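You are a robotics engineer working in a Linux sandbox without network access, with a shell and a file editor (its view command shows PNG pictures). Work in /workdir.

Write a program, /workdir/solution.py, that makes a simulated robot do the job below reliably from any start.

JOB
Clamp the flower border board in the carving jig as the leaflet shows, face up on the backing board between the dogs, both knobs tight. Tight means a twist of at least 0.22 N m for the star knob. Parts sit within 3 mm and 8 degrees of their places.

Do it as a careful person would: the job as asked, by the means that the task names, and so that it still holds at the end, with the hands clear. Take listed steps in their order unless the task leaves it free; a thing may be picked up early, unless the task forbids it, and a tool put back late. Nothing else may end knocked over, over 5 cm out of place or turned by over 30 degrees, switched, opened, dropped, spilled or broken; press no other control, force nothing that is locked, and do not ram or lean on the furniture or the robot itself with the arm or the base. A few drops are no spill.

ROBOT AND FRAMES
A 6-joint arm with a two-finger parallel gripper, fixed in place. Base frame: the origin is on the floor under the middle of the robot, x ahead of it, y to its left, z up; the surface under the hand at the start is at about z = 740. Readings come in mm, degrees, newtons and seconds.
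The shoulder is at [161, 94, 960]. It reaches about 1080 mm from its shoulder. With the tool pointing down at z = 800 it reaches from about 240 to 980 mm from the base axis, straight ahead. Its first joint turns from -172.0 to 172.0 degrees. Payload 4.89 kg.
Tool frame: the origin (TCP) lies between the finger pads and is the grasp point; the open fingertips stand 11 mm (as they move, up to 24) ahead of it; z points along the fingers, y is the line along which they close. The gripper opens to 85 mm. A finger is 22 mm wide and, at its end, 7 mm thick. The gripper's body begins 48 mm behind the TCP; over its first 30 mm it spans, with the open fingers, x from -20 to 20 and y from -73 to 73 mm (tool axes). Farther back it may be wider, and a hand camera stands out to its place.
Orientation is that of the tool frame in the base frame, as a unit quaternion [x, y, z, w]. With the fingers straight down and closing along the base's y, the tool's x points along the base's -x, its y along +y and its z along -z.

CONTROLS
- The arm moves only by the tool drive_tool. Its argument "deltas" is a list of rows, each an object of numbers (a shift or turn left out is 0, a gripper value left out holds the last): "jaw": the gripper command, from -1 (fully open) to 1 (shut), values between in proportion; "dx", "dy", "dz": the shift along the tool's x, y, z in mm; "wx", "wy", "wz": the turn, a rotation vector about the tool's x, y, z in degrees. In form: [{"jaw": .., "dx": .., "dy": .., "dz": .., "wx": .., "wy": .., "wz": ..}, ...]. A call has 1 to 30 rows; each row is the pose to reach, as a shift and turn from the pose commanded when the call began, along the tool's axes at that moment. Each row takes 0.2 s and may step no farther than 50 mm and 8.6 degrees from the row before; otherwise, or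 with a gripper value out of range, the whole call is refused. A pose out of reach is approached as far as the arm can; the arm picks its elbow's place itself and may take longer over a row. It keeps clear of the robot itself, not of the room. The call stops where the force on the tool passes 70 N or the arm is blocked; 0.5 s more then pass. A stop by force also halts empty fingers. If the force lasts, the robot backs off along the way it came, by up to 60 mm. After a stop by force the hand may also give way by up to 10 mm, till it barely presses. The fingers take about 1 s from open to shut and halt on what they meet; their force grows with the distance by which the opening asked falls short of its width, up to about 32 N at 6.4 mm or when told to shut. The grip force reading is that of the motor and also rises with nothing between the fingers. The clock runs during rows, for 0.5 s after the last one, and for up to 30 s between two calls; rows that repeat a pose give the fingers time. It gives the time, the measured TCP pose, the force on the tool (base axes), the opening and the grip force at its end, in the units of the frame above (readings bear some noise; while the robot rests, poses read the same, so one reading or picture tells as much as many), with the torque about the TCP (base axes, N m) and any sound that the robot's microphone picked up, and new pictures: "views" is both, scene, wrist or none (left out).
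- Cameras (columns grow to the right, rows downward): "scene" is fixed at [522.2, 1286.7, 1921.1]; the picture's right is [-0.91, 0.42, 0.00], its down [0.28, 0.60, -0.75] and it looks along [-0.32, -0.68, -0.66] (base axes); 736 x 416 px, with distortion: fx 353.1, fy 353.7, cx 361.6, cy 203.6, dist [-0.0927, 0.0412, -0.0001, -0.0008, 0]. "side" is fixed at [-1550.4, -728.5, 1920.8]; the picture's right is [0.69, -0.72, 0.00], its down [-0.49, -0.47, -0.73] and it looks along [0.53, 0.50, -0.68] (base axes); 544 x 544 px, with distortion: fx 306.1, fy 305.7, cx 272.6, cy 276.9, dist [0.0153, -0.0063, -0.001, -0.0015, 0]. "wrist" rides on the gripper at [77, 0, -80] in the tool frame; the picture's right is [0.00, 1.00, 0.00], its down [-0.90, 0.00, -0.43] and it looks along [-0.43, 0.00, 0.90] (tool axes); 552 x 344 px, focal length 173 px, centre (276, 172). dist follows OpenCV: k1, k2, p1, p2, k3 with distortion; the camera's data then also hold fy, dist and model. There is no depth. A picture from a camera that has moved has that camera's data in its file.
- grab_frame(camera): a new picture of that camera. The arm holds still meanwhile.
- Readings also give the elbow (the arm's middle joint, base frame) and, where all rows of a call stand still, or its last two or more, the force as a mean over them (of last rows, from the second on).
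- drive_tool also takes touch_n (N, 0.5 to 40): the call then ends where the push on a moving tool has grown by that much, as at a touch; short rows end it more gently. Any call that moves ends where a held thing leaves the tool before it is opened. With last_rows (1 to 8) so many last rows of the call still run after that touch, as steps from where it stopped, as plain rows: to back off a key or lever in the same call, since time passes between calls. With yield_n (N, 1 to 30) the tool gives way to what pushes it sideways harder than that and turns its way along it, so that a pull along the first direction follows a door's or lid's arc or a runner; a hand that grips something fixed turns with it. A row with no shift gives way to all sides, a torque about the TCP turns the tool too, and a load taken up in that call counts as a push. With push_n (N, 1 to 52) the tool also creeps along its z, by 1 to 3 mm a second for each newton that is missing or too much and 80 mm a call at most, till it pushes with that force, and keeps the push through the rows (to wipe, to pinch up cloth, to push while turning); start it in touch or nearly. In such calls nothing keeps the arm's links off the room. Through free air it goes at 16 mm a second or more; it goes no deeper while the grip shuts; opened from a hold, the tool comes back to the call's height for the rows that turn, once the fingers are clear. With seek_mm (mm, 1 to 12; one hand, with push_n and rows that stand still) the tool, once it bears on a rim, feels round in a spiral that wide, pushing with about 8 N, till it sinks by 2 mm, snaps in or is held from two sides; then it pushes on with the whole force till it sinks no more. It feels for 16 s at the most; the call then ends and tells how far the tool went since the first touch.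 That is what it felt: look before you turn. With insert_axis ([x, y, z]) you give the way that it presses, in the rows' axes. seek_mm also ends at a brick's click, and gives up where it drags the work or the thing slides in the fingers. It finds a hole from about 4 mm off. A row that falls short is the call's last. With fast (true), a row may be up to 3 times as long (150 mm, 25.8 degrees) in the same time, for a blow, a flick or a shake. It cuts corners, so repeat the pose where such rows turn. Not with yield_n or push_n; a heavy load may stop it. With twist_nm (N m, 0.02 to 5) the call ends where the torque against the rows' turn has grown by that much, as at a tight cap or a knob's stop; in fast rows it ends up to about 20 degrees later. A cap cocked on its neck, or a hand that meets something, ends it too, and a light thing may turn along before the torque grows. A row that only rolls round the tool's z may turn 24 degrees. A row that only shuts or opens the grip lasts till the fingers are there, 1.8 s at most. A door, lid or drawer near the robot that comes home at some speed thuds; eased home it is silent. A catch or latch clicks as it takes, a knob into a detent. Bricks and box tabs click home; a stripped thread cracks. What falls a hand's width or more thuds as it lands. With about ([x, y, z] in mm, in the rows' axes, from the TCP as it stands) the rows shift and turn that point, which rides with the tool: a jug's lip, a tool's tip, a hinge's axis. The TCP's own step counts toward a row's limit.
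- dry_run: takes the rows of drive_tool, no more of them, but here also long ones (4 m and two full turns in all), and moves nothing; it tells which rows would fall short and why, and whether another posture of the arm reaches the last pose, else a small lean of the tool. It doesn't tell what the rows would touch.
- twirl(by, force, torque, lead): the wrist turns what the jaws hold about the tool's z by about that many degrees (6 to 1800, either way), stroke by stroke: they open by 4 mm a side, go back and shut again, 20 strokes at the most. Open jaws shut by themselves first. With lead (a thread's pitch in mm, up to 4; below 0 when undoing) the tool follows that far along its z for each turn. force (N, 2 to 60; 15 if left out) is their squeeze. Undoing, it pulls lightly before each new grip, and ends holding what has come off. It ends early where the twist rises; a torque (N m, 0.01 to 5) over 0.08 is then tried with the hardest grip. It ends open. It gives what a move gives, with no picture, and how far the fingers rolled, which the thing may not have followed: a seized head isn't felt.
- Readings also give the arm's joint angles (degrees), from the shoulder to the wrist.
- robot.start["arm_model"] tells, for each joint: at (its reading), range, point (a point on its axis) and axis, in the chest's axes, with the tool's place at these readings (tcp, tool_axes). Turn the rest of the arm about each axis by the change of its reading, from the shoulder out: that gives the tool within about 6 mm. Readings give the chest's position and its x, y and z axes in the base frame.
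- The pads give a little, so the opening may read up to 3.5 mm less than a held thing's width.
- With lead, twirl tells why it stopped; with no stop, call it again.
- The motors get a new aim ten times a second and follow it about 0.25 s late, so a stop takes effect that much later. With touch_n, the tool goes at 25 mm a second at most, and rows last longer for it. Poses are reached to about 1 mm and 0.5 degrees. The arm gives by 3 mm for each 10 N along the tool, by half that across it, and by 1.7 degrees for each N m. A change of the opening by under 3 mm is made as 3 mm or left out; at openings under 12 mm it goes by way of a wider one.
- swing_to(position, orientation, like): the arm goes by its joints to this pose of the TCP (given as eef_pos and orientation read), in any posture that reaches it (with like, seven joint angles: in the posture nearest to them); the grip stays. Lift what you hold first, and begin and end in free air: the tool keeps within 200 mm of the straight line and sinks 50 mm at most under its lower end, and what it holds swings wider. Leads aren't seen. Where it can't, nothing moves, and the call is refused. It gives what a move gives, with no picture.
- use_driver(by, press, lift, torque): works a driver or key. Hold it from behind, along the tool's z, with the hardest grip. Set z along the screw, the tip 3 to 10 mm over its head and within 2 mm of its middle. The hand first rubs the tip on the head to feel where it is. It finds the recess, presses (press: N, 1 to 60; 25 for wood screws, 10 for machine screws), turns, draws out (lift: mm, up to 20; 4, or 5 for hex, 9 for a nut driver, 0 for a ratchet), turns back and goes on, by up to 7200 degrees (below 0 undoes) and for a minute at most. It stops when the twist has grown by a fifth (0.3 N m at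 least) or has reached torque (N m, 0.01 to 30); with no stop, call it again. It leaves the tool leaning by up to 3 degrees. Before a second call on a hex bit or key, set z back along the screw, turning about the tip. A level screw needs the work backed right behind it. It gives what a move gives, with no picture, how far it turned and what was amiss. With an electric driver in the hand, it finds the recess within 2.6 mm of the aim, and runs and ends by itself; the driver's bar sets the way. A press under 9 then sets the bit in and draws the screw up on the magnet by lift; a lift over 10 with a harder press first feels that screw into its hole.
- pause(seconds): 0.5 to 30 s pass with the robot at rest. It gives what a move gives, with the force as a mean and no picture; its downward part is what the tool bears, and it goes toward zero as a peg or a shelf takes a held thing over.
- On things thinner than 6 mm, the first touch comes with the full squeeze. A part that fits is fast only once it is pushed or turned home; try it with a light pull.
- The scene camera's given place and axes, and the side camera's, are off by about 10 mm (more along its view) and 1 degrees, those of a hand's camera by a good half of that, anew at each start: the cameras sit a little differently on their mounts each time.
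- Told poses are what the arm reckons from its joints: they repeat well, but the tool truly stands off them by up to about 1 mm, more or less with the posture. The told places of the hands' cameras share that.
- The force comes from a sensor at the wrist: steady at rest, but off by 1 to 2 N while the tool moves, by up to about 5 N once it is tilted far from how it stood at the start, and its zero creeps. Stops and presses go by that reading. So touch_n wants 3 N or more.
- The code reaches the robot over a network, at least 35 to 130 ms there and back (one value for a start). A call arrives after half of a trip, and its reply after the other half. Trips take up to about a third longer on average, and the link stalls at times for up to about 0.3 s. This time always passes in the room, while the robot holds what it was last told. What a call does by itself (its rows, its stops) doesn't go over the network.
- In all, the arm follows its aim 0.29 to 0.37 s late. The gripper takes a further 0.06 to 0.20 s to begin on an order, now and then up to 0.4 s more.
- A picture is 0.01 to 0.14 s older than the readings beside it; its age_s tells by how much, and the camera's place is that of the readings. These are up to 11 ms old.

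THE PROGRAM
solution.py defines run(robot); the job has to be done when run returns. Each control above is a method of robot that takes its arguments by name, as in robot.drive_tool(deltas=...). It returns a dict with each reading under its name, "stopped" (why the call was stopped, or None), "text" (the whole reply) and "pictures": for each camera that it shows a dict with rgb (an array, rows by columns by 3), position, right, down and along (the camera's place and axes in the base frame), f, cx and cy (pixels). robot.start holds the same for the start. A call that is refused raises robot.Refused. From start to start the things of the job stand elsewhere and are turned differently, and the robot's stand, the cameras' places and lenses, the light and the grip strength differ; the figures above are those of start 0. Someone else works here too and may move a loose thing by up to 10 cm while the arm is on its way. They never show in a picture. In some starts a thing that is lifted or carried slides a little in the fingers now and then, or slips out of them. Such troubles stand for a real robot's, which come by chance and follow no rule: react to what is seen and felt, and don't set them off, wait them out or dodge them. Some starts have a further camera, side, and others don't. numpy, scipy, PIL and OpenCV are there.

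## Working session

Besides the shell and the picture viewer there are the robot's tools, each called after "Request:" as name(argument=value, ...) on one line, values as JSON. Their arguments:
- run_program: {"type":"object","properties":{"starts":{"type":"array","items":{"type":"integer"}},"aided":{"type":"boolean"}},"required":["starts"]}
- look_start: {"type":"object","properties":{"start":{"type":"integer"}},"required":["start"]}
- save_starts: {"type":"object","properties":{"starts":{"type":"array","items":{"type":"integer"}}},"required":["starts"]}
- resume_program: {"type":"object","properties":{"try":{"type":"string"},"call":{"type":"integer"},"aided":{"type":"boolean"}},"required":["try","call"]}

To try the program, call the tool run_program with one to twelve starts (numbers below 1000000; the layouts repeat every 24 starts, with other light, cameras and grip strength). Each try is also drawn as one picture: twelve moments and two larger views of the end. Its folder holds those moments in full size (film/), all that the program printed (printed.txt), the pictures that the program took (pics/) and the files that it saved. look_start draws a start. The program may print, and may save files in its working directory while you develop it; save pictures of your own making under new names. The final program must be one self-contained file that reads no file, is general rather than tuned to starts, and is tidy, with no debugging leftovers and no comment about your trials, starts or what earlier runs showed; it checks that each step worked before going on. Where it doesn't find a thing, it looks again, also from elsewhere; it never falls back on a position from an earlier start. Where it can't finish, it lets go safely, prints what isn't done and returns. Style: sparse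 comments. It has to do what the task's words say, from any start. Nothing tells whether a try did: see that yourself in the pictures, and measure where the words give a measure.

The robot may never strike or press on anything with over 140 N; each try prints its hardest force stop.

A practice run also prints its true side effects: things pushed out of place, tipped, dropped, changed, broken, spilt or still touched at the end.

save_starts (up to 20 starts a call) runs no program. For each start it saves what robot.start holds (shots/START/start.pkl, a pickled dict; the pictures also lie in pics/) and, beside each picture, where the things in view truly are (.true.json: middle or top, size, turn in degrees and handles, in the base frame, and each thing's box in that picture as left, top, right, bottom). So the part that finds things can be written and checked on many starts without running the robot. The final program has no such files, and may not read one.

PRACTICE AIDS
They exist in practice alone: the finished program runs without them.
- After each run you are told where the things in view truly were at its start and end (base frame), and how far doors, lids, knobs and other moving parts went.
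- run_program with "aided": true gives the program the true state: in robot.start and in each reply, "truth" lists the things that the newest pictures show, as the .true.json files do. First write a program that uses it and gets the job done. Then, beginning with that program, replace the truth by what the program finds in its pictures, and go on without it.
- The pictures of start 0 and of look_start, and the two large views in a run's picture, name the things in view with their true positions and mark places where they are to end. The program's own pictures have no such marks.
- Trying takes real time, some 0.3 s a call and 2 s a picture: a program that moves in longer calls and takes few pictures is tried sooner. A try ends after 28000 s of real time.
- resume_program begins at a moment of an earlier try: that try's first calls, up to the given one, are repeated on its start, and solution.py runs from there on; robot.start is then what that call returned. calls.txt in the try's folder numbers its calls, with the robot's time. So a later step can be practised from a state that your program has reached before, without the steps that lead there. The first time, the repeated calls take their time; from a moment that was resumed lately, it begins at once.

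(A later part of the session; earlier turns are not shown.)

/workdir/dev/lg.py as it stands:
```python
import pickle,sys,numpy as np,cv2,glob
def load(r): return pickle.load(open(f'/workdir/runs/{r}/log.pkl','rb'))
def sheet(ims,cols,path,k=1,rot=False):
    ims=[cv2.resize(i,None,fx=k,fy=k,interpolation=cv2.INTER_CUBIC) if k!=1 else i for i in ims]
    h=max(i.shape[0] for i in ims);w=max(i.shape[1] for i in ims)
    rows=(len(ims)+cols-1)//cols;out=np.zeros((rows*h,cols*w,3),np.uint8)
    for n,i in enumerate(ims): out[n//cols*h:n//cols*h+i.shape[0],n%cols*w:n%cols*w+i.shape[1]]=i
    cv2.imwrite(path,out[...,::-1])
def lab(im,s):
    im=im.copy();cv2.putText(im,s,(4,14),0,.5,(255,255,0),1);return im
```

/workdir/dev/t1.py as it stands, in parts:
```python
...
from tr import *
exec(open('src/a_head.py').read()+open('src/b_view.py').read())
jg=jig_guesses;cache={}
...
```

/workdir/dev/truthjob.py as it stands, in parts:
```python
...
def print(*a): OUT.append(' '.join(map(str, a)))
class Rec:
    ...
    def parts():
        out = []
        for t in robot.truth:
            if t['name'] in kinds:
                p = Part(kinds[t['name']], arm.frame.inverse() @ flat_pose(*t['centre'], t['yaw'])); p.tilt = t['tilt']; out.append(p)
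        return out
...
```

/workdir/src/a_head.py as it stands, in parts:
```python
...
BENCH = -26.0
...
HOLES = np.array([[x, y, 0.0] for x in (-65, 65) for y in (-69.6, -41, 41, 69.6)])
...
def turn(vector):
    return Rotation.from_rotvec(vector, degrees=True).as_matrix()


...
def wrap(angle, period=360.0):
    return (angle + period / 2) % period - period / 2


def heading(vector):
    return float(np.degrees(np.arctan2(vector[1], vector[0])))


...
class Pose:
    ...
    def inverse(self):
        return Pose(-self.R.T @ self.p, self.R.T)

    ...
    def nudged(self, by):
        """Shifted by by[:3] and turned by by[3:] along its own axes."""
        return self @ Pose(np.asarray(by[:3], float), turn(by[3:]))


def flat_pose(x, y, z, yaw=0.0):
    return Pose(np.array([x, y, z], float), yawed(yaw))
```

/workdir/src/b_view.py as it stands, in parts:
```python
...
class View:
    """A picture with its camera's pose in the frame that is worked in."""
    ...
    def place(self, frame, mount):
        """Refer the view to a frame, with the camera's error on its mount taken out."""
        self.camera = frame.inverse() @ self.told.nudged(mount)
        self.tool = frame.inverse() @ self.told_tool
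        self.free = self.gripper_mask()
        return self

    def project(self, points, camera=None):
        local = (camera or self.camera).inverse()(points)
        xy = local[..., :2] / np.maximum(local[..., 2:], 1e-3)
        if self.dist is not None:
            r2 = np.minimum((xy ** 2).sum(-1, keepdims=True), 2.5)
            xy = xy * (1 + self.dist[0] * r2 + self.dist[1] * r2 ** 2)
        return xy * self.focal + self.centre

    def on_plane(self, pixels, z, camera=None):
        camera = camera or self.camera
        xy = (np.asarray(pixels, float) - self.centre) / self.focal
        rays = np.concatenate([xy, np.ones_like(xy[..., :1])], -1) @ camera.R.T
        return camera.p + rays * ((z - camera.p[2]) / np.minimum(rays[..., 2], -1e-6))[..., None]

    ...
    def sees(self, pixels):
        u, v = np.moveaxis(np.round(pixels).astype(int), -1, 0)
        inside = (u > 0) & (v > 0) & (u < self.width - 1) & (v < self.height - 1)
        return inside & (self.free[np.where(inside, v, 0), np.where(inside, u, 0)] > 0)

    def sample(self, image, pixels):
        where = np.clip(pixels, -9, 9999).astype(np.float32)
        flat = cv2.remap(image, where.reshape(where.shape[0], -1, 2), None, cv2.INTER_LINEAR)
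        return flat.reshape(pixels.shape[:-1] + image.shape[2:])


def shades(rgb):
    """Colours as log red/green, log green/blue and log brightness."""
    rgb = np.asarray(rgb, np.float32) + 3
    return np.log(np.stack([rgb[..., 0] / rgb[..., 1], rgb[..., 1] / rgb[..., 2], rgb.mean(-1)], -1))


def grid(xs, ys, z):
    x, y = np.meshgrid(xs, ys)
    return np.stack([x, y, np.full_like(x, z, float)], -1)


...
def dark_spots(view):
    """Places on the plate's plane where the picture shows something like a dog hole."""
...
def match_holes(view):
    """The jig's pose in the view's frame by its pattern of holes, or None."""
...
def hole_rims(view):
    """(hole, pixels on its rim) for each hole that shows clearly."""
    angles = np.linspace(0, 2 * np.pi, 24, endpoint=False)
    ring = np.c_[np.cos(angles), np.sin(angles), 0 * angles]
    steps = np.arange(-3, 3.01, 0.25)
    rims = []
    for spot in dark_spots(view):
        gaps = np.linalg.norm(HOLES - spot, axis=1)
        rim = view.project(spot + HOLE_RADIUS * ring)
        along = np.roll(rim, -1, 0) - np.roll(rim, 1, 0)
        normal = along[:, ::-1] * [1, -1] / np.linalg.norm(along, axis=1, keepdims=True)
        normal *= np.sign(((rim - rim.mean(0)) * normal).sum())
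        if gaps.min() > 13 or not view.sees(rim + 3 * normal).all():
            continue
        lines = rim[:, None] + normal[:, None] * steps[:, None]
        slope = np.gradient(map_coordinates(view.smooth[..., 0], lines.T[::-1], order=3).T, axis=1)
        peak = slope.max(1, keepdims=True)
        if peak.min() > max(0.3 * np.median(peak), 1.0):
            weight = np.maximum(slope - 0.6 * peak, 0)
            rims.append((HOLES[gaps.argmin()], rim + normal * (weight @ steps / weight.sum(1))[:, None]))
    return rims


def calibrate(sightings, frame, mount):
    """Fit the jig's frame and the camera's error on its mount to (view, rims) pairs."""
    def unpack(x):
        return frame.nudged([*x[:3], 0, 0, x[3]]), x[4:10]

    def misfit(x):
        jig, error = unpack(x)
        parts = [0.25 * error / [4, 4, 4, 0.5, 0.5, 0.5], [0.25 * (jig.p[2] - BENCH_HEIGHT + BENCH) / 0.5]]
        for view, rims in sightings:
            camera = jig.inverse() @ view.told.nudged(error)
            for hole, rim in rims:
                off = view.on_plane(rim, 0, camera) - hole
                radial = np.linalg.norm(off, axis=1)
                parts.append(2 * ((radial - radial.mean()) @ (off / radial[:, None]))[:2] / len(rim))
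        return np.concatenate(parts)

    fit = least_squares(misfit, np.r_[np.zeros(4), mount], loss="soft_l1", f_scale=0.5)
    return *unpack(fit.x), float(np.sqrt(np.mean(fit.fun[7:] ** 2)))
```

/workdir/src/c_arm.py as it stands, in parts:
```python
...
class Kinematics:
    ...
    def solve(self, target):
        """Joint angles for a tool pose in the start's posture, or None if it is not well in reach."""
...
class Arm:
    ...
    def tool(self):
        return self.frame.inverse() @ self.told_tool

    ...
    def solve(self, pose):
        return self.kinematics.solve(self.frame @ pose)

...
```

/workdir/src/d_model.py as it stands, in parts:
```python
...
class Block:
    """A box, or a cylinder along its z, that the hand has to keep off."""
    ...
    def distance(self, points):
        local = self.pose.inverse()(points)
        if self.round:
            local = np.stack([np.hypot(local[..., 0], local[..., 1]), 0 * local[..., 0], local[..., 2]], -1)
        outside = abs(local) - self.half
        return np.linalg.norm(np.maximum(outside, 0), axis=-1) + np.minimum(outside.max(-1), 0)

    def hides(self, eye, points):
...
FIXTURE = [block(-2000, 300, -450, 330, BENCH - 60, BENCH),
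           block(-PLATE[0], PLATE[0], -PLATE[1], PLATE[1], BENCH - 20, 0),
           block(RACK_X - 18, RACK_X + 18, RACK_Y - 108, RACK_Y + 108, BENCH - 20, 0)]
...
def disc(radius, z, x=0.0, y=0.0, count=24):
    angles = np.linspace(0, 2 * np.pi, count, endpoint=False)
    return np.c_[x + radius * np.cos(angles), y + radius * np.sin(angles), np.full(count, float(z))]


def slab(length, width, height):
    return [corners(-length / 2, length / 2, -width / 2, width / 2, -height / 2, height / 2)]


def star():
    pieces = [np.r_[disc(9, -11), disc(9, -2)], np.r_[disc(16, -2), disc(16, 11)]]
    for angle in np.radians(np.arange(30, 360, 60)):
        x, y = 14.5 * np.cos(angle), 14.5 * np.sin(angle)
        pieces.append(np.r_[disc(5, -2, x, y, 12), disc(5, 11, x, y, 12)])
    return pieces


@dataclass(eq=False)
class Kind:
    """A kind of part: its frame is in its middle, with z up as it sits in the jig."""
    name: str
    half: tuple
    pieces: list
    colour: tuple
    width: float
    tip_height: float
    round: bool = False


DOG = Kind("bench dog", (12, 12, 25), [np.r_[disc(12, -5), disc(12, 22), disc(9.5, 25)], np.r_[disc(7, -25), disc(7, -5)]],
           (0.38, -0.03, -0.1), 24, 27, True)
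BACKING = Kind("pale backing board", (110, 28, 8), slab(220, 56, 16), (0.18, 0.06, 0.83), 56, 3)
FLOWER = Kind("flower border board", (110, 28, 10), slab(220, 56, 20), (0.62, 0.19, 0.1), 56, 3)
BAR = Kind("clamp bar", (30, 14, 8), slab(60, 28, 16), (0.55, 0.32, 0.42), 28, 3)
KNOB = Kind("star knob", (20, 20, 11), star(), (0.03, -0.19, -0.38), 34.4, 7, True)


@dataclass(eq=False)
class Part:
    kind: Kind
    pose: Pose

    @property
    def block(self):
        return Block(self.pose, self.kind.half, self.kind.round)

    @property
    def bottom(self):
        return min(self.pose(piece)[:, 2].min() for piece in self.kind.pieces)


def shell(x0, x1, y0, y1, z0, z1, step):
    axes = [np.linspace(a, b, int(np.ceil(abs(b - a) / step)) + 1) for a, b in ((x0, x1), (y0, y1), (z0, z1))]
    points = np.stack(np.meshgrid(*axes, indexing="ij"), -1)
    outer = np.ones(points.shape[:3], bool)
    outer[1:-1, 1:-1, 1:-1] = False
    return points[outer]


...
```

View /workdir/v/a.png

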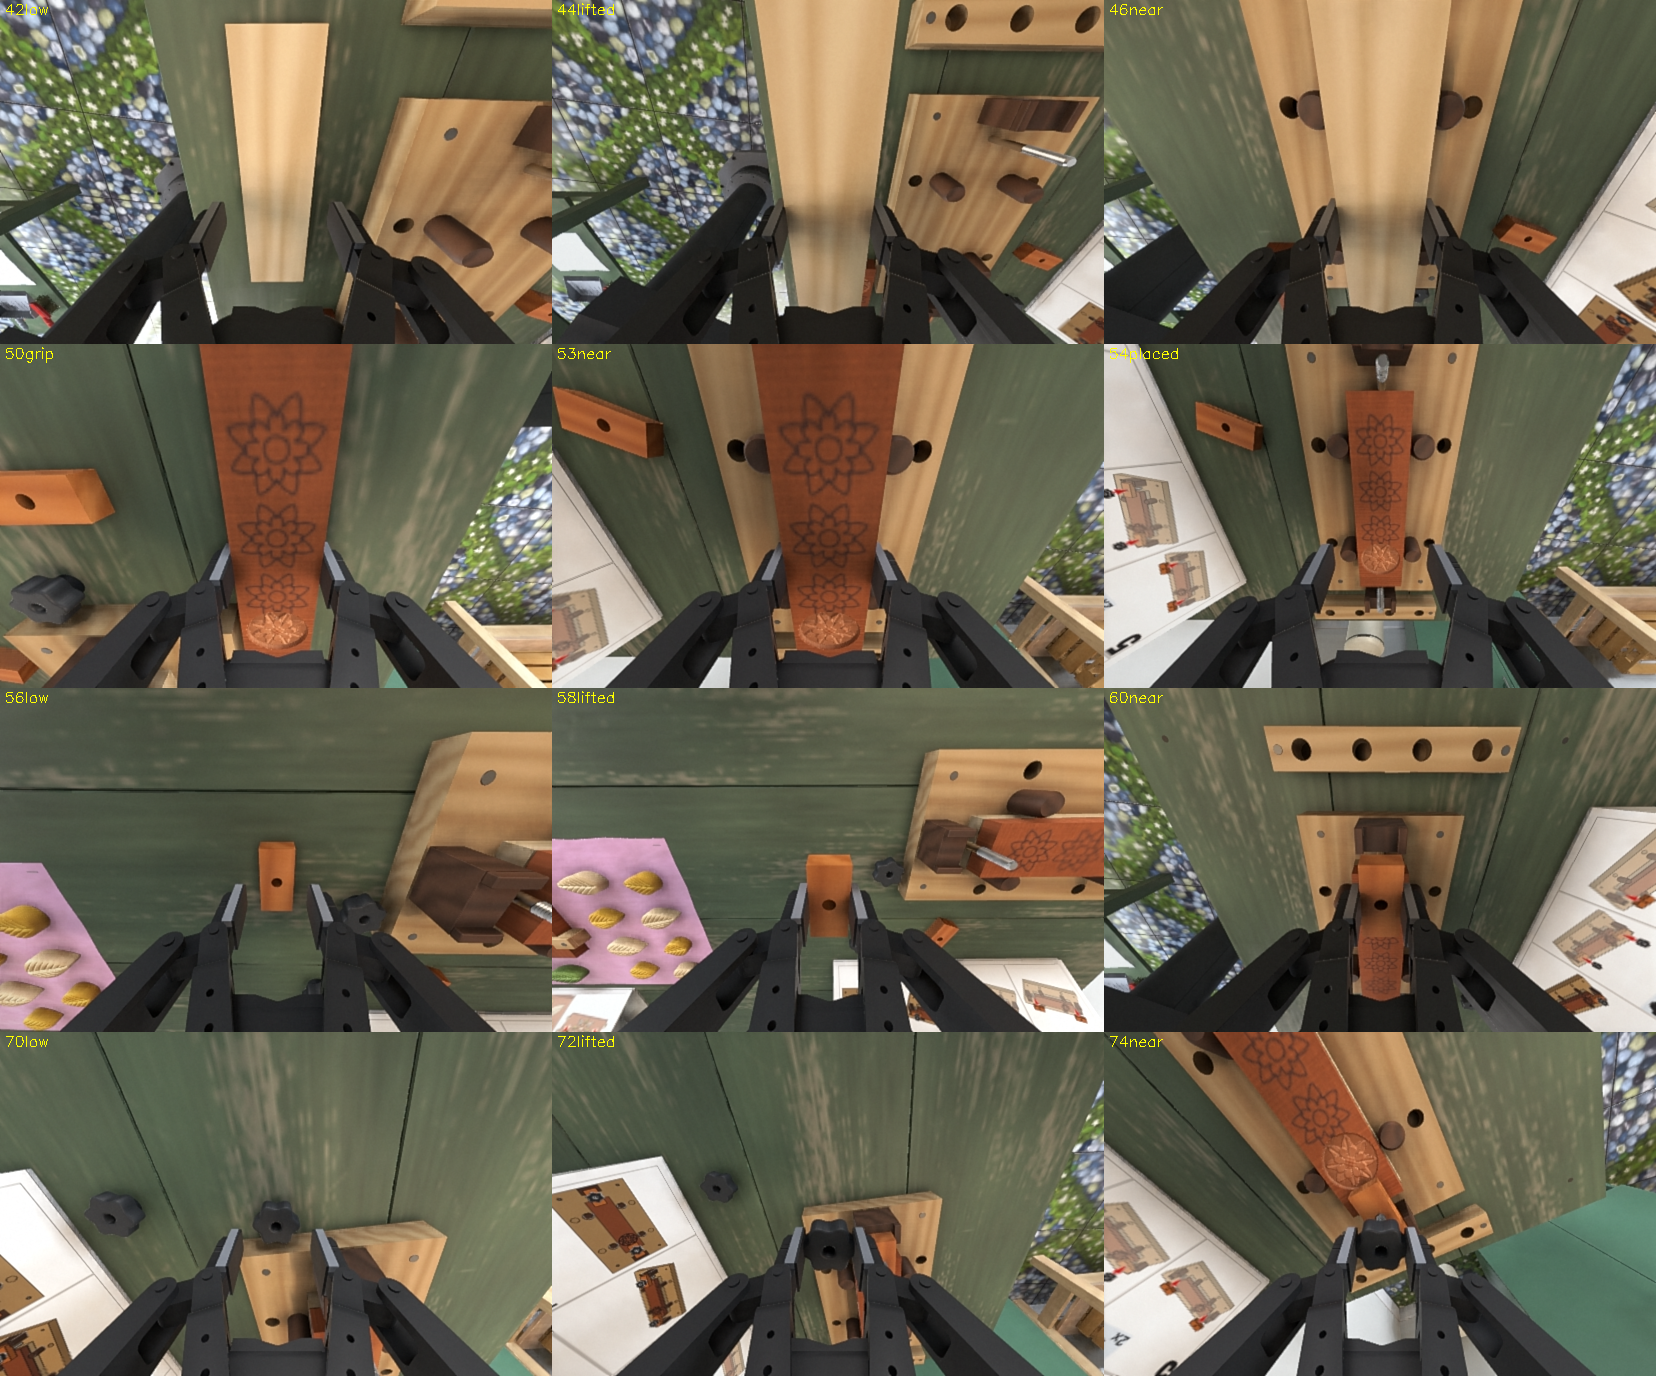

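View /workdir/v/b.png

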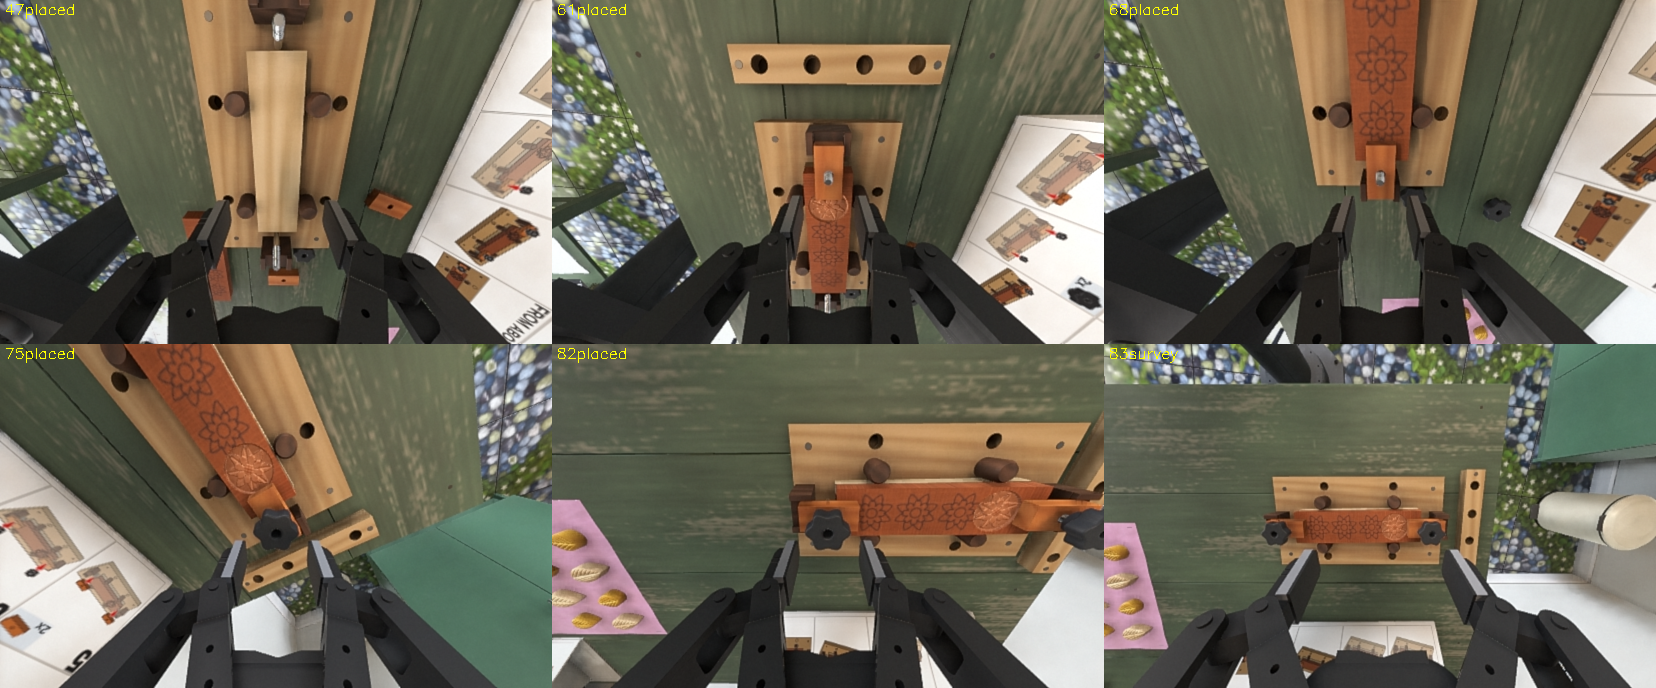

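```bash
cd /workdir && python - <<'E'
import re
s=open('src/b_view.py').read()
s=s.replace('''    rims = []
    for spot in dark_spots(view):
        gaps = np.linalg.norm(HOLES - spot, axis=1)
''','''    jig = match_holes(view)
    rims = []
    for spot in dark_spots(view):
        gaps = np.linalg.norm((jig(HOLES) if jig else HOLES) - spot, axis=1)
''').replace("if gaps.min() > 13 or not","if gaps.min() > 6 or not")
s=s.replace('''                off = view.on_plane(rim, 0, camera) - hole
                radial = np.linalg.norm(off, axis=1)
                parts.append(2 * ((radial - radial.mean()) @ (off / radial[:, None]))[:2] / len(rim))
''','''                parts.append(circle_centre((view.on_plane(rim, 0, camera) - hole)[:, :2]))
''')
s=s.replace('''def calibrate(''','''def circle_centre(points):
    return np.linalg.lstsq(np.c_[2 * points, np.ones(len(points))], (points ** 2).sum(1), rcond=None)[0][:2]


def calibrate(''')
open('src/b_view.py','w').write(s)
E
cat > dev/lib.py <<'E'
import sys,glob,time,pickle
sys.path.insert(0,'/workdir/dev')
from lg import *
import os
for f in sorted(glob.glob('/workdir/src/[a-e]_*.py')): exec(compile(open(f).read(),f,'exec'))
np.set_printoptions(suppress=True,linewidth=200,precision=2)
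KINDS={k.name:k for k in (DOG,BACKING,FLOWER,BAR,KNOB)}
RUNS=['011_start8']+['012_start%d'%i for i in (1,5,6,11,19,2,3,4,7,9,10)]
def raw(l): return View(l['pic'],Pose(*l['tool']),l['opening'])
def recal(r,L,verbose=False):
    f=f'/workdir/runs/{r}/cal.pkl'
    if os.path.exists(f) and not verbose:
        p,R,m=pickle.load(open(f,'rb'));return Pose(p,R),m
    frame=Pose(*L[0]['frame']);mount=np.zeros(6)
    frame=frame@match_holes(raw(L[0]).place(frame,mount));S=[]
    for l in L:
        if l['tag']=='cal':
            v=raw(l).place(frame,mount);S.append((v,hole_rims(v)));frame,mount,rms=calibrate(S,frame,mount)
    if verbose: print(r,[len(x) for _,x in S],frame.p,round(heading(frame.R[:,0]),2),mount,round(rms,2))
    pickle.dump((frame.p,frame.R,mount),open(f,'wb'));return frame,mount
def truth(l,frame):
    out=[]
    for t in l['truth']:
        if t['name'] in KINDS:
            p=Part(KINDS[t['name']],frame.inverse()@flat_pose(*t['centre'],t['yaw']));p.tilt=t['tilt'];p.raw=t;out.append(p)
    return out
E
cd dev && python -c "
from lib import *
for r in RUNS:
    L=load(r);t=time.time();fr,m=recal(r,L,True)
    print('   ',np.array([p.pose.p for p in truth(L[7],fr) if p.kind is DOG]).mean(0),round(time.time()-t,1))
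print(L[7]['truth'][:3])
"
```

```text
011_start8 [8, 8, 8, 4, 8, 8] [ 801.85 -264.71  765.73] 45.12 [ 3.37  1.33  2.9   0.33  0.36 -0.25] 0.12
    [218.2  -10.14   5.27] 0.6
012_start1 [8, 8, 8, 6, 8, 8] [ 696.86 -157.96  766.07] 45.14 [-0.48  0.71 -2.84  0.05  0.05 -0.13] 0.09
    [216.78 -10.19   4.93] 0.5
012_start5 [8, 8, 8, 6, 8, 8] [ 730.35 -194.01  766.06] 45.06 [ 0.2  -2.04 -1.24 -0.32  0.71  0.2 ] 0.13
    [218.6  -10.59   4.94] 0.5
012_start6 [8, 8, 8, 4, 8, 8] [ 730.5  -193.93  765.52] 44.94 [ 1.56  1.88  0.2  -0.16  0.16 -0.11] 0.12
    [218.28 -10.27   5.48] 0.5
012_start11 [8, 8, 8, 4, 8, 8] [ 766.89 -228.94  766.1 ] 44.98 [ 2.38 -0.82  4.82  0.29 -0.53 -0.23] 0.13
    [217.65  -9.75   4.9 ] 0.5
012_start19 [8, 8, 8, 4, 8, 8] [654.11 329.66 766.17] 90.18 [ 1.12  0.76  4.46 -0.22 -0.24 -0.44] 0.11
    [218.31 -10.58   4.83] 0.5
012_start2 [8, 7, 8, 4, 7, 7] [ 625.08 -157.65  765.78] 44.99 [-6.47 -1.13 -2.82  0.27 -0.06  0.48] 0.12
    [217.49 -10.4    5.22] 0.5
012_start3 [8, 7, 8, 4, 8, 8] [ 766.08 -158.35  766.13] 44.95 [-2.85 -5.74 -3.51 -0.32  0.79  0.56] 0.1
    [218.17 -10.29   4.87] 0.5
012_start4 [8, 8, 8, 6, 8, 8] [ 802.17 -194.36  765.84] 44.89 [-1.02  2.38  8.48  0.2  -0.42 -0.37] 0.11
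    [218.12  -8.94   5.16] 0.5
012_start7 [8, 8, 8, 6, 8, 7] [ 696.03 -158.06  766.28] 45.03 [ 4.15  1.61  2.85 -0.52 -0.3   0.06] 0.15
    [217.63 -10.12   4.72] 0.6
012_start9 [8, 8, 8, 5, 8, 8] [ 731.   -122.65  766.18] 45.02 [ 3.05 -1.98 10.26 -0.12  0.23  0.39] 0.11
    [217.71 -10.41   4.82] 0.5
012_start10 [8, 8, 8, 6, 8, 8] [ 280.22 -554.04  765.63] 0.01 [-2.28  2.79 -7.7  -0.23  0.36  0.01] 0.14
    [217.77 -10.01   5.37] 0.5
[{'name': 'pale backing board', 'centre': [381.0, -405.0, 748.0], 'size': [220.0, 56.0, 16.0], 'yaw': -170.0, 'tilt': 0, 'foot_top_z': [740.0, 756.0]}, {'name': 'flower border board', 'centre': [102.0, -401.0, 750.0], 'size': [220.0, 56.0, 20.0], 'yaw': -169.0, 'tilt': 0, 'foot_top_z': [740.0, 760.0]}, {'name': 'bench dog', 'centre': [498.0, -483.0, 771.0], 'size': [24.0, 24.0, 50.0], 'yaw': 0.0, 'tilt': 0, 'foot_top_z': [746.0, 796.0]}]
```

```bash
cd /workdir/dev && cat > c2.py <<'E'
from lib import *
def sil(v,p):
    m=np.zeros((v.height,v.width),np.uint8)
    for pc in p.kind.pieces:
        if v.camera.inverse()(p.pose(pc))[:,2].min()<10: return m*0
        cv2.fillConvexPoly(m,cv2.convexHull(np.round(v.project(p.pose(pc))).astype(np.int32)),1)
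    return m
S={}
for r in RUNS:
    L=load(r);fr,m=recal(r,L);refs=[]
    for l in L:
        if l['tag'] not in('survey','hover','low','placed','lifted'): continue
        v=raw(l).place(fr,m);sh=shades(v.smooth);T=[p for p in truth(l,fr) if p.tilt<2]
        B=FIXTURE[1:]+[p.block for p in T]
        g=grid(np.arange(-450,270,8),np.arange(-140,250,8),BENCH).reshape(-1,3);px=v.project(g)
        ok=v.sees(px)&(v.camera.inverse()(g)[:,2]>30)
        for b in B: ok&=~b.hides(v.camera.p,g)&(b.distance(g)>5)
        if ok.sum()<50: continue
        c=v.sample(sh,px[ok][None])[0];ref=np.median(c,0);refs.append(ref)
        S.setdefault('bench',[]).append((r,(c-ref)[::10]))
        g=grid(np.arange(-150,150,8),np.arange(-80,80,8),0.5).reshape(-1,3);px=v.project(g);ok=v.sees(px)&(np.linalg.norm(g[:,None]-HOLES,axis=2).min(1)>11)
        for b in B[1:]: ok&=~b.hides(v.camera.p,g)&(b.distance(g)>5)
        if ok.sum()>20: S.setdefault('plate',[]).append((r,(v.sample(sh,px[ok][None])[0]-ref)[::3]))
        for p in T:
            if p.kind in(BACKING,FLOWER,BAR) and abs(p.pose.p[1])<5 and abs(p.pose.p[0])<125: continue
            k=cv2.erode(sil(v,p),np.ones((5,5),np.uint8))&v.free
            if p.kind is DOG: k&=cv2.erode(sil(v,Part(Kind('',0,DOG.pieces[:1],0,0,0),p.pose)),np.ones((5,5),np.uint8))
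            yy,xx=np.nonzero(k)
            if len(yy)<30: continue
            i=np.random.choice(len(yy),60);q=v.on_plane(np.c_[xx[i],yy[i]],p.pose.p[2]+p.kind.half[2]*.5);ok=np.ones(60,bool)
            for b in B[2:]:
                if b.pose is not p.pose: ok&=~b.hides(v.camera.p,q)
            S.setdefault(p.kind.name,[]).append((r,sh[yy[i],xx[i]][ok]-ref))
    refs=np.array(refs);print(r,np.median(refs,0),refs.std(0))
pickle.dump(S,open('S.pkl','wb'))
im=np.full((900,1500,3),255,np.uint8);cols=dict(zip(S,[(0,150,0),(200,150,0),(0,0,255),(255,0,0),(0,200,200),(255,0,255),(0,0,0)]));print(cols)
for k,v in S.items():
    a=np.concatenate([c for _,c in v]);print(k,len(a),np.percentile(a,[5,50,95],axis=0).T.tolist().__repr__()[:0],np.percentile(a,[5,50,95],axis=0).T.round(2).tolist())
    print('    per run',np.array([np.median(np.concatenate([c for q,c in v if q==r]),0) for r in RUNS if any(q==r for q,_ in v)]).std(0))
    for c in a[np.random.choice(len(a),2500)]:
        cv2.circle(im,(int(150+c[0]*600),int(500-c[1]*600)),1,cols[k],-1);cv2.circle(im,(int(900+c[0]*600),int(450-c[2]*330)),1,cols[k],-1)
cv2.imwrite('../v/a.png',im[...,::-1])
E
python c2.py
```

```text
011_start8 [-0.01  0.27  4.26] [0.01 0.01 0.11]
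012_start1 [-0.04  0.25  4.45] [0.02 0.01 0.1 ]
012_start5 [-0.04  0.26  4.31] [0.02 0.01 0.08]
012_start6 [0.1  0.37 4.4 ] [0.02 0.02 0.09]
012_start11 [-0.03  0.22  4.41] [0.02 0.02 0.09]
012_start19 [0.01 0.32 4.53] [0.01 0.01 0.12]
012_start2 [0.04 0.32 4.35] [0.01 0.01 0.07]
012_start3 [-0.    0.31  4.32] [0.01 0.02 0.08]
012_start4 [0.   0.23 4.52] [0.01 0.01 0.07]
012_start7 [-0.02  0.26  4.49] [0.01 0.01 0.07]
012_start9 [0.01 0.24 4.19] [0.01 0.01 0.08]
012_start10 [-0.01  0.29  4.37] [0.01 0.01 0.08]
{'bench': (0, 150, 0), 'plate': (200, 150, 0), 'pale backing board': (0, 0, 255), 'flower border board': (255, 0, 0), 'bench dog': (0, 200, 200), 'clamp bar': (255, 0, 255), 'star knob': (0, 0, 0)}
bench 142790  [[-0.05, -0.0, 0.12], [-0.07, -0.0, 0.07], [-0.27, -0.0, 0.22]]
    per run [0. 0. 0.]
plate 144286  [[0.25, 0.3, 0.35], [0.08, 0.14, 0.19], [0.13, 0.49, 0.67]]
    per run [0.01 0.01 0.04]
pale backing board 34453  [[0.14, 0.22, 0.26], [0.01, 0.05, 0.12], [0.18, 0.82, 0.92]]
    per run [0.02 0.01 0.02]
flower border board 41503  [[0.52, 0.64, 0.74], [0.08, 0.19, 0.43], [-0.61, 0.11, 0.38]]
    per run [0.02 0.01 0.05]
bench dog 148857  [[0.31, 0.39, 0.47], [-0.08, 0.0, 0.14], [-0.75, -0.25, 0.02]]
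    per run [0.01 0.01 0.07]
clamp bar 71157  [[0.52, 0.6, 0.74], [0.19, 0.33, 0.64], [-0.71, 0.26, 0.46]]
    per run [0.02 0.03 0.06]
star knob 79752  [[0.03, 0.07, 0.19], [-0.26, -0.21, -0.08], [-1.18, -0.42, -0.16]]
    per run [0.01 0.01 0.04]
```

View /workdir/v/a.png

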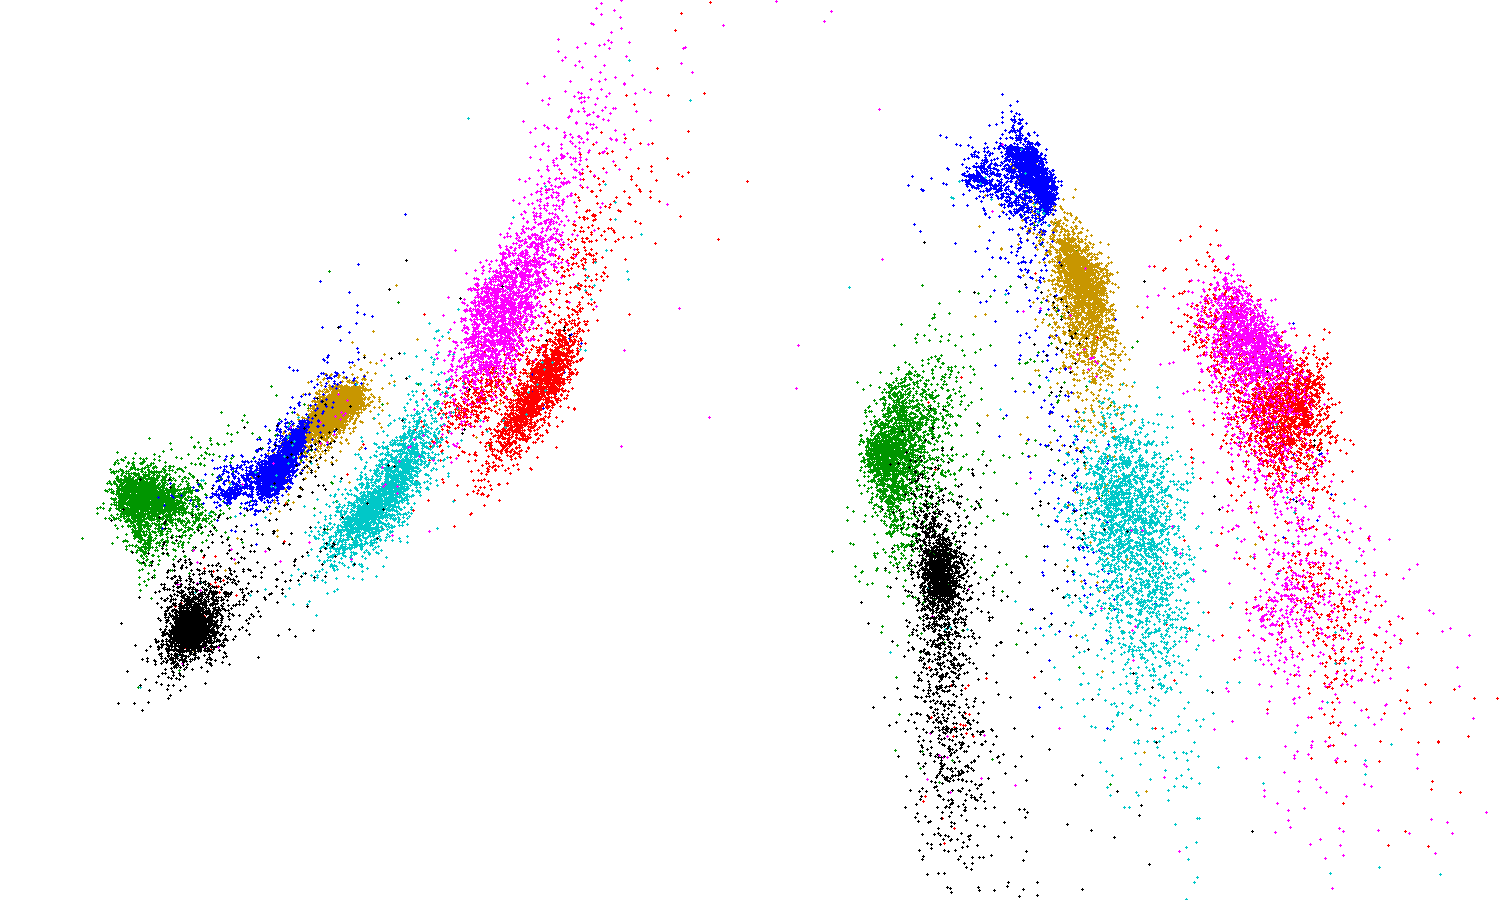

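```bash
cd /workdir && python - <<'E'
s=open('src/d_model.py').read()
a=s.index('@dataclass(eq=False)\nclass Kind'); b=s.index('def shell(')
s=s[:a]+'''@dataclass(eq=False)
class Kind:
    """A kind of part: its frame is in its middle, with z up as it sits in the jig."""
    name: str
    half: tuple
    pieces: list
    period: int
    round: bool = False


DOG = Kind("bench dog", (12, 12, 25), [np.r_[disc(12, -5), disc(12, 22), disc(9.5, 25)],
                                       np.r_[disc(7, -25), disc(7, -5)]], 30, True)
BACKING = Kind("backing board", (110, 28, 8), slab(220, 56, 16), 180)
FLOWER = Kind("flower board", (110, 28, 10), slab(220, 56, 20), 180)
BAR = Kind("clamp bar", (30, 14, 8), slab(60, 28, 16), 180)
KNOB = Kind("star knob", (20, 20, 11), star(), 60, True)


@dataclass(eq=False)
class Part:
    kind: Kind
    pose: Pose

    @property
    def block(self):
        return Block(self.pose, self.kind.half, self.kind.round)

    @property
    def points(self):
        return self.pose(np.concatenate(self.kind.pieces))

    @property
    def bottom(self):
        return self.points[:, 2].min()


'''+s[b:]
open('src/d_model.py','w').write(s)
E
cat > src/e_see.py <<'E'


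# ---------------------------------------------------------------- seeing the parts

# Lit and shaded colour of each material, as shades relative to the bench.
PALETTE = {"bench": [(0.02, 0.0, 0.2), (0.0, 0.0, -0.7)],
           "worn bench": [(0.14, 0.04, 0.35), (0.07, 0.02, 0.0)],
           "plate": [(0.29, 0.13, 0.6), (0.35, 0.22, -0.35)],
           "paper": [(0.05, -0.24, 1.0), (0.05, -0.2, 0.4)],
           BACKING: [(0.2, 0.04, 0.87), (0.26, 0.15, 0.0)],
           FLOWER: [(0.6, 0.14, 0.3), (0.73, 0.42, -0.65)],
           BAR: [(0.57, 0.28, 0.42), (0.72, 0.6, -0.65)],
           DOG: [(0.36, -0.05, -0.05), (0.44, 0.1, -0.75)],
           KNOB: [(0.06, -0.22, -0.25), (0.09, -0.17, -1.2)]}
SPREAD = np.float32([0.04, 0.045, 0.14])
ON_BENCH = np.array([15.0, 15, 0, 0, 0, 15])
ANYHOW = np.array([15.0, 15, 10, 15, 15, 15])


def read_colours(view):
    """Give the view its shades relative to the bench and each material's share of every pixel."""
    places = grid(np.arange(-450, 270, 8), np.arange(-140, 250, 8), BENCH)
    pixels = view.project(places)
    colours = shades(view.smooth)
    bench = view.sample(colours, pixels)[view.sees(pixels) & ((abs(places[..., 0]) > 180) | (abs(places[..., 1]) > 105))]
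    if len(bench) < 30:
        bench = colours.reshape(-1, 3)
    view.colours = (colours - np.median(bench[bench[:, 0] < np.percentile(bench[:, 0], 20) + 0.12], 0)) / SPREAD
    weights = {}
    for material, ends in PALETTE.items():
        lit, shaded = np.float32(ends) / SPREAD
        off, line = view.colours - lit, shaded - lit
        off -= np.clip(off @ line / (line @ line), 0, 1)[..., None] * line
        weights[material] = (1 + (off ** 2).sum(-1) / 6) ** -4
    total = sum(weights.values()) + 0.01
    view.like = {material: weight / total for material, weight in weights.items()}
    view.like[FLOWER], view.like[BAR] = (view.like[FLOWER] + 0.6 * view.like[BAR], view.like[BAR] + 0.3 * view.like[FLOWER])
    return view


def outline(part, view, blocks):
    """Visible points of the silhouette in the part's frame, their normals in the picture, and the visible share."""
    if view.camera.inverse()(part.points)[:, 2].min() < 10:
        return np.zeros((0, 3)), np.zeros((0, 2)), 0.0
    hulls = []
    for piece in part.kind.pieces:
        pixels = view.project(part.pose(piece))
        order = cv2.convexHull(np.float32(pixels), returnPoints=False)[:, 0]
        sides = np.roll(pixels[order], -1, 0) - pixels[order]
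        normals = sides[:, ::-1] * [1, -1] / np.maximum(np.linalg.norm(sides, axis=1, keepdims=True), 1e-9)
        hulls.append((piece[order], normals, (normals * pixels[order]).sum(1)))
    found = []
    for ring, normals, _ in hulls:
        sides = np.roll(ring, -1, 0) - ring
        lengths = np.linalg.norm(sides, axis=1)
        stations = np.arange(0.7, lengths.sum(), 1.4 + part.kind.half[0] / 50)
        side = np.searchsorted(np.cumsum(lengths), stations)
        points = ring[side] + sides[side] * (1 - (np.cumsum(lengths)[side] - stations) / lengths[side])[:, None]
        pixels = view.project(part.pose(points))
        outer = np.all([(pixels @ edges.T - limits).max(1) > -0.05 for _, edges, limits in hulls], 0)
        found.append(np.c_[points, normals[side]][outer])
    points, normals = np.split(np.concatenate(found), [3], 1)
    places = part.pose(points)
    pixels = view.project(places)
    visible = view.sees(pixels + 2 * normals) & view.sees(pixels - 2 * normals)
    for each in blocks:
        visible &= ~each.hides(view.camera.p, places)
    return points[visible], normals[visible], float(visible.mean())


def edge_offsets(view, kind, pixels, normals, reach):
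    """How far along each normal the part's edge shows, and how clearly."""
    steps = np.arange(-reach - 2, reach + 2.1, 0.5)
    lines = pixels[:, None] + normals[:, None] * steps[:, None]
    colours, like = view.sample(view.colours, lines), view.sample(view.like[kind], lines)
    change = np.linalg.norm(colours[:, 6:-2] - colours[:, 2:-6], axis=2)
    strength = change * (0.05 + like[:, :-8]) * (1 - 0.75 * like[:, 8:]) * view.sees(lines[:, 4:-4])
    steps = steps[4:-4]
    peak = steps[(np.sqrt(strength) * np.exp(-0.5 * (steps / reach) ** 2)).argmax(1)]
    near = abs(steps - peak[:, None]) < 1.6
    weight = np.maximum(change - 0.6 * (change * near).max(1, keepdims=True), 0) * near + 1e-9
    return weight @ steps / weight.sum(1), np.clip((strength * near).max(1) / 2, 0, 1)


def fit(part, views, blocks, freedom, axes=np.eye(3), reaches=(8, 6, 4, 3, 2, 2)):
    """Lay the part's silhouette on the pictures. Returns the part and how well it fits, from 0 to 1."""
    def moved(x):
        shift = x[:6] * freedom
        return Pose(part.pose.p + axes @ shift[:3], turn(axes @ shift[3:]) @ part.pose.R)

    x, agreement = np.zeros(7), 0.0
    for reach in reaches:
        pose, rows, shown = moved(x), [], 0.0
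        trials = [moved(x + 1e-3 * unit) for unit in np.eye(7)[:6]]
        for view in views:
            points, normals, share = outline(Part(part.kind, pose), view, blocks)
            if len(points) > 8:
                pixels = view.project(pose(points))
                slopes = [((view.project(trial(points)) - pixels) * normals).sum(1) / 1e-3 for trial in trials]
                rows.append(np.c_[np.transpose(slopes), np.full(len(points), 0.15),
                                  np.transpose(edge_offsets(view, part.kind, pixels, normals, reach))])
                shown += share
        if not rows:
            return part, 0.0
        slopes, offsets, clarity = np.split(np.concatenate(rows), [7, 8], 1)
        offsets, clarity, step = offsets[:, 0] - 0.15 * x[6], clarity[:, 0], np.zeros(7)
        for _ in range(4):
            weight = clarity / (1 + ((offsets - slopes @ step) / (0.3 * reach)) ** 2) ** 1.5 * 2 / reach
            step = np.linalg.solve(slopes.T * weight @ slopes + np.eye(7), slopes.T * weight @ offsets - x)
        x += step
        agreement = np.mean(clarity / (1 + (offsets - slopes @ step) ** 4)) * min(1, shown / 0.35)
    return Part(part.kind, moved(x)), float(agreement)
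E
cd dev && sed -i 's/^KINDS=.*/KINDS={"bench dog":DOG,"pale backing board":BACKING,"flower border board":FLOWER,"clamp bar":BAR,"star knob":KNOB}/' lib.py && cat >> lib.py <<'E'
def view(l,fr,m): return read_colours(raw(l).place(fr,m))
def draw(v,parts,k=4,pad=25,blocks=(),txt='',size=None):
    px=v.project(parts[0].points);c=(px.min(0)+px.max(0))/2;h=size or max(px.max(0)-px.min(0))/2+pad
    k=200/h;M=np.array([[k,0,200-k*c[0]],[0,k,200-k*c[1]]])
    im=cv2.warpAffine((255*(v.rgb/255.)**.75).astype(np.uint8),M,(400,400),flags=cv2.INTER_CUBIC)
    for p,col in zip(parts,[(0,255,255),(255,255,0),(255,0,255)]):
        P,N,_=outline(p,v,blocks)
        for q in v.project(p.pose(P)): cv2.circle(im,tuple(((q*k+M[:,2])*16).astype(int).tolist()),12,col,-1,cv2.LINE_AA,4)
    return lab(im,txt)
E
cat > t2.py <<'E'
from lib import *
rng=np.random.default_rng(0);E={};ims=[]
for r in RUNS:
    L=load(r);fr,m=recal(r,L)
    for i,l in enumerate(L):
        if l['tag'] not in sys.argv[1].split(','): continue
        T=truth(l,fr);v=raw(l).place(fr,m);c=[p for p in T if p.kind is KINDS[l['kind']] and p.tilt<1]
        if not c: continue
        p=min(c,key=lambda p:np.linalg.norm(p.pose.p[:2]-v.tool.p[:2]))
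        if np.linalg.norm(p.pose.p[:2]-v.tool.p[:2])>40: continue
        read_colours(v);B=FIXTURE[1:]+[q.block for q in T if q is not p]
        g=Part(p.kind,p.pose.nudged([*rng.normal(0,2,2),0,0,0,rng.normal(0,2 if p.kind.half[0]>50 else 6)]))
        t=time.process_time();f,q=fit(g,[v],B,ON_BENCH);t=time.process_time()-t
        d=v.tool.R.T@(f.pose.p-p.pose.p);a=wrap(heading(f.pose.R[:,0])-heading(p.pose.R[:,0]),p.kind.period)*(p.kind is not DOG)
        E.setdefault((p.kind.name,l['tag']),[]).append([d[0],d[1],a,q,t])
        if q<.55 or abs(d).max()>2: ims.append(draw(v,[f,p],blocks=B,txt=f'{r} {i} q{q:.2f} {d[0]:.1f} {d[1]:.1f}'))
for k,e in sorted(E.items()):
    e=np.array(e);print(k,len(e),'mean',e.mean(0),'sd',e.std(0)[:3],'max',abs(e).max(0)[:3],'minq %.2f'%e[:,3].min())
print(len(ims))
if ims: sheet(ims[:12],4,'../v/a.png')
E
python t2.py hover,low,placed
```

```text
('backing board', 'hover') 17 mean [ 0.17 -0.11  0.05  0.96  0.01] sd [0.45 0.43 0.31] max [0.97 0.99 0.51] minq 0.56
('backing board', 'low') 16 mean [-0.09  0.02  0.09  0.97  0.01] sd [0.4  0.41 0.31] max [0.71 0.74 0.56] minq 0.88
('backing board', 'placed') 10 mean [ 0.08  0.16 -0.02  0.96  0.01] sd [0.51 0.35 0.25] max [1.12 0.63 0.44] minq 0.92
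('bench dog', 'hover') 103 mean [0.61 0.1  0.   0.95 0.01] sd [0.49 0.52 0.  ] max [1.57 1.83 0.  ] minq 0.83
('bench dog', 'low') 103 mean [0.42 0.12 0.   0.92 0.01] sd [0.44 0.49 0.  ] max [1.36 1.83 0.  ] minq 0.77
('bench dog', 'placed') 102 mean [0.65 0.15 0.   0.95 0.01] sd [0.58 0.63 0.  ] max [1.57 1.73 0.  ] minq 0.82
('clamp bar', 'hover') 15 mean [-0.48 -0.02  0.03  0.71  0.01] sd [0.49 1.   1.06] max [1.26 1.98 2.56] minq 0.61
('clamp bar', 'low') 14 mean [-0.35  0.05 -0.15  0.75  0.01] sd [0.48 0.84 0.52] max [1.06 1.9  0.92] minq 0.62
('clamp bar', 'placed') 12 mean [-0.96  0.21  0.39  0.81  0.01] sd [1.36 0.26 0.74] max [3.42 0.52 1.78] minq 0.64
('flower board', 'hover') 11 mean [-0.23  0.35  0.19  0.9   0.01] sd [0.63 0.47 0.32] max [1.53 0.96 0.65] minq 0.82
('flower board', 'low') 10 mean [-0.18  0.38  0.14  0.92  0.01] sd [0.56 0.44 0.32] max [1.08 0.99 0.59] minq 0.84
('flower board', 'placed') 6 mean [-0.34  0.17  0.2   0.9   0.01] sd [0.66 0.74 0.34] max [1.57 1.09 0.58] minq 0.82
('star knob', 'hover') 33 mean [ 0.43 -0.32 -8.1   0.91  0.01] sd [ 0.54  0.48 27.75] max [ 1.33  1.27 29.92] minq 0.75
('star knob', 'low') 32 mean [ 0.76 -0.2  -3.31  0.86  0.01] sd [ 0.69  0.75 28.28] max [ 2.36  2.34 29.97] minq 0.33
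('star knob', 'placed') 11 mean [-0.22 -0.05  3.97  0.82  0.01] sd [ 1.05  0.91 27.71] max [ 2.64  1.5  29.8 ] minq 0.40
7
```

View /workdir/v/a.png

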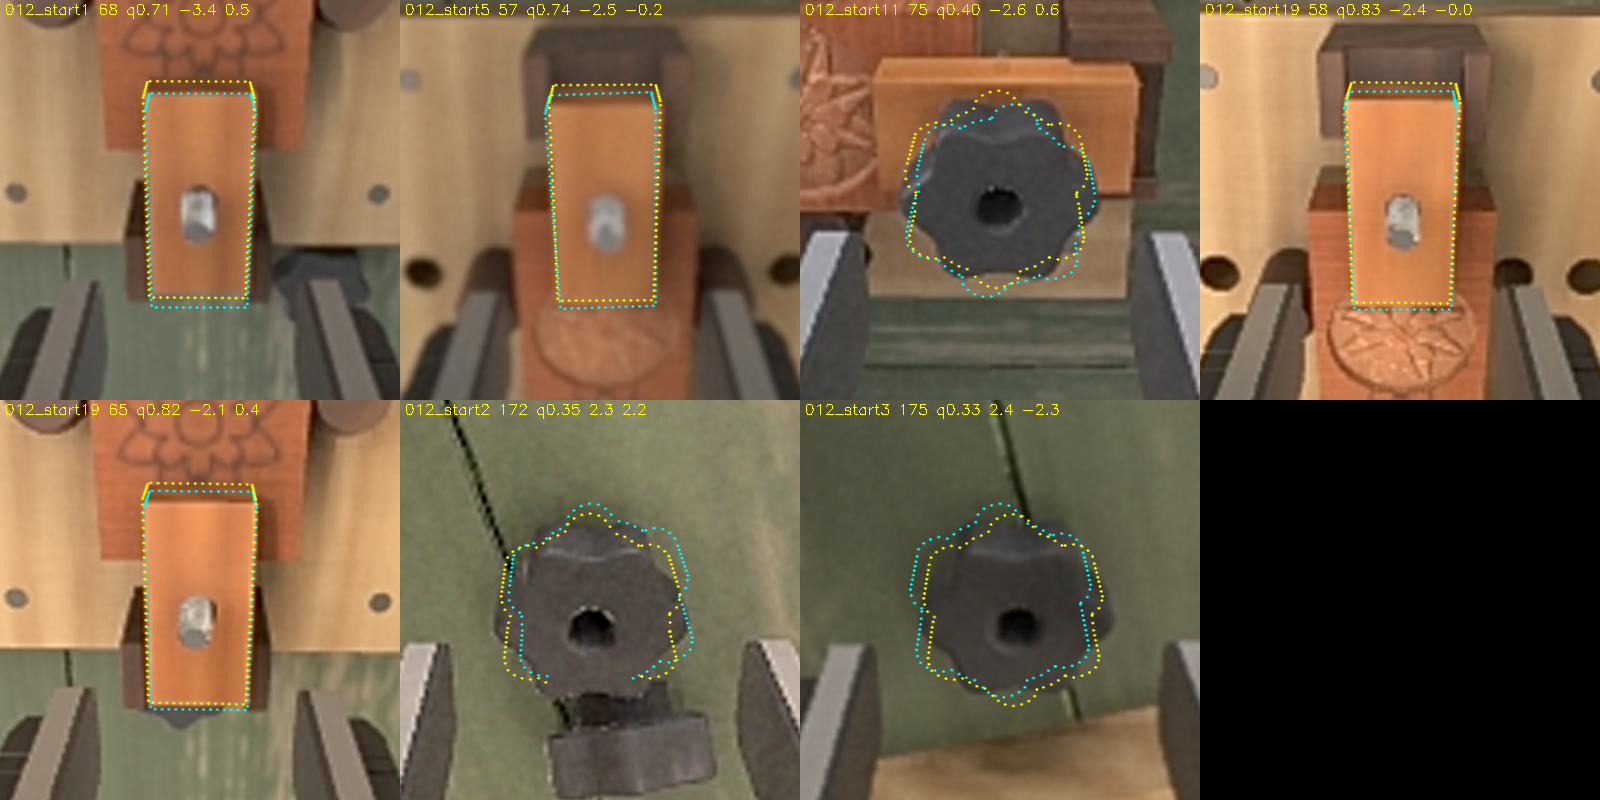

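```bash
cd /workdir/dev && cat > t3.py <<'E'
from lib import *
ims=[]
for r,ids in (('012_start1',(56,57,58,70,71,72)),('012_start19',None),('012_start11',None)):
    L=load(r);fr,m=recal(r,L)
    ids=ids or [[i for i,l in enumerate(L) if l['tag']==t and l['kind']==k][0] for t,k in (('low','clamp bar'),('grip','clamp bar'),('near','clamp bar'))]
    for i in ids:
        l=L[i];v=view(l,fr,m);T=truth(l,fr);p=min([p for p in T if p.kind is KINDS[l['kind']]],key=lambda p:np.linalg.norm(p.pose.p[:2]-v.tool.p[:2]))
        print(r,i,p.raw['size'],l['opening'],p.raw.get('foot_top_z'))
        ims.append(draw(v,[p],pad=10,txt=f'{r} {i} {l["tag"]}'))
sheet(ims,4,'../v/a.png')
E
python t3.py
```

```text
012_start1 56 [60.0, 28.0, 16.0] 44.5 [740.0, 756.0]
012_start1 57 [60.0, 28.0, 16.0] 27.9 [740.0, 756.0]
012_start1 58 [60.0, 28.0, 16.0] 27.9 [846.0, 862.0]
012_start1 70 [34.0, 40.0, 22.0] 50.0 [740.0, 762.0]
012_start1 71 [34.0, 40.0, 22.0] 34.4 [740.0, 762.0]
012_start1 72 [34.0, 40.0, 22.0] 34.4 [847.0, 869.0]
012_start19 53 [60.0, 28.0, 16.0] 44.3 [740.0, 756.0]
012_start19 54 [60.0, 28.0, 16.0] 27.9 [740.0, 756.0]
012_start19 57 [60.0, 28.0, 16.0] 27.9 [839.0, 856.0]
012_start11 52 [60.0, 28.0, 16.0] 44.4 [740.0, 756.0]
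012_start11 53 [60.0, 28.0, 16.0] 28.0 [740.0, 756.0]
012_start11 56 [60.0, 28.0, 16.0] 28.0 [839.0, 856.0]
```

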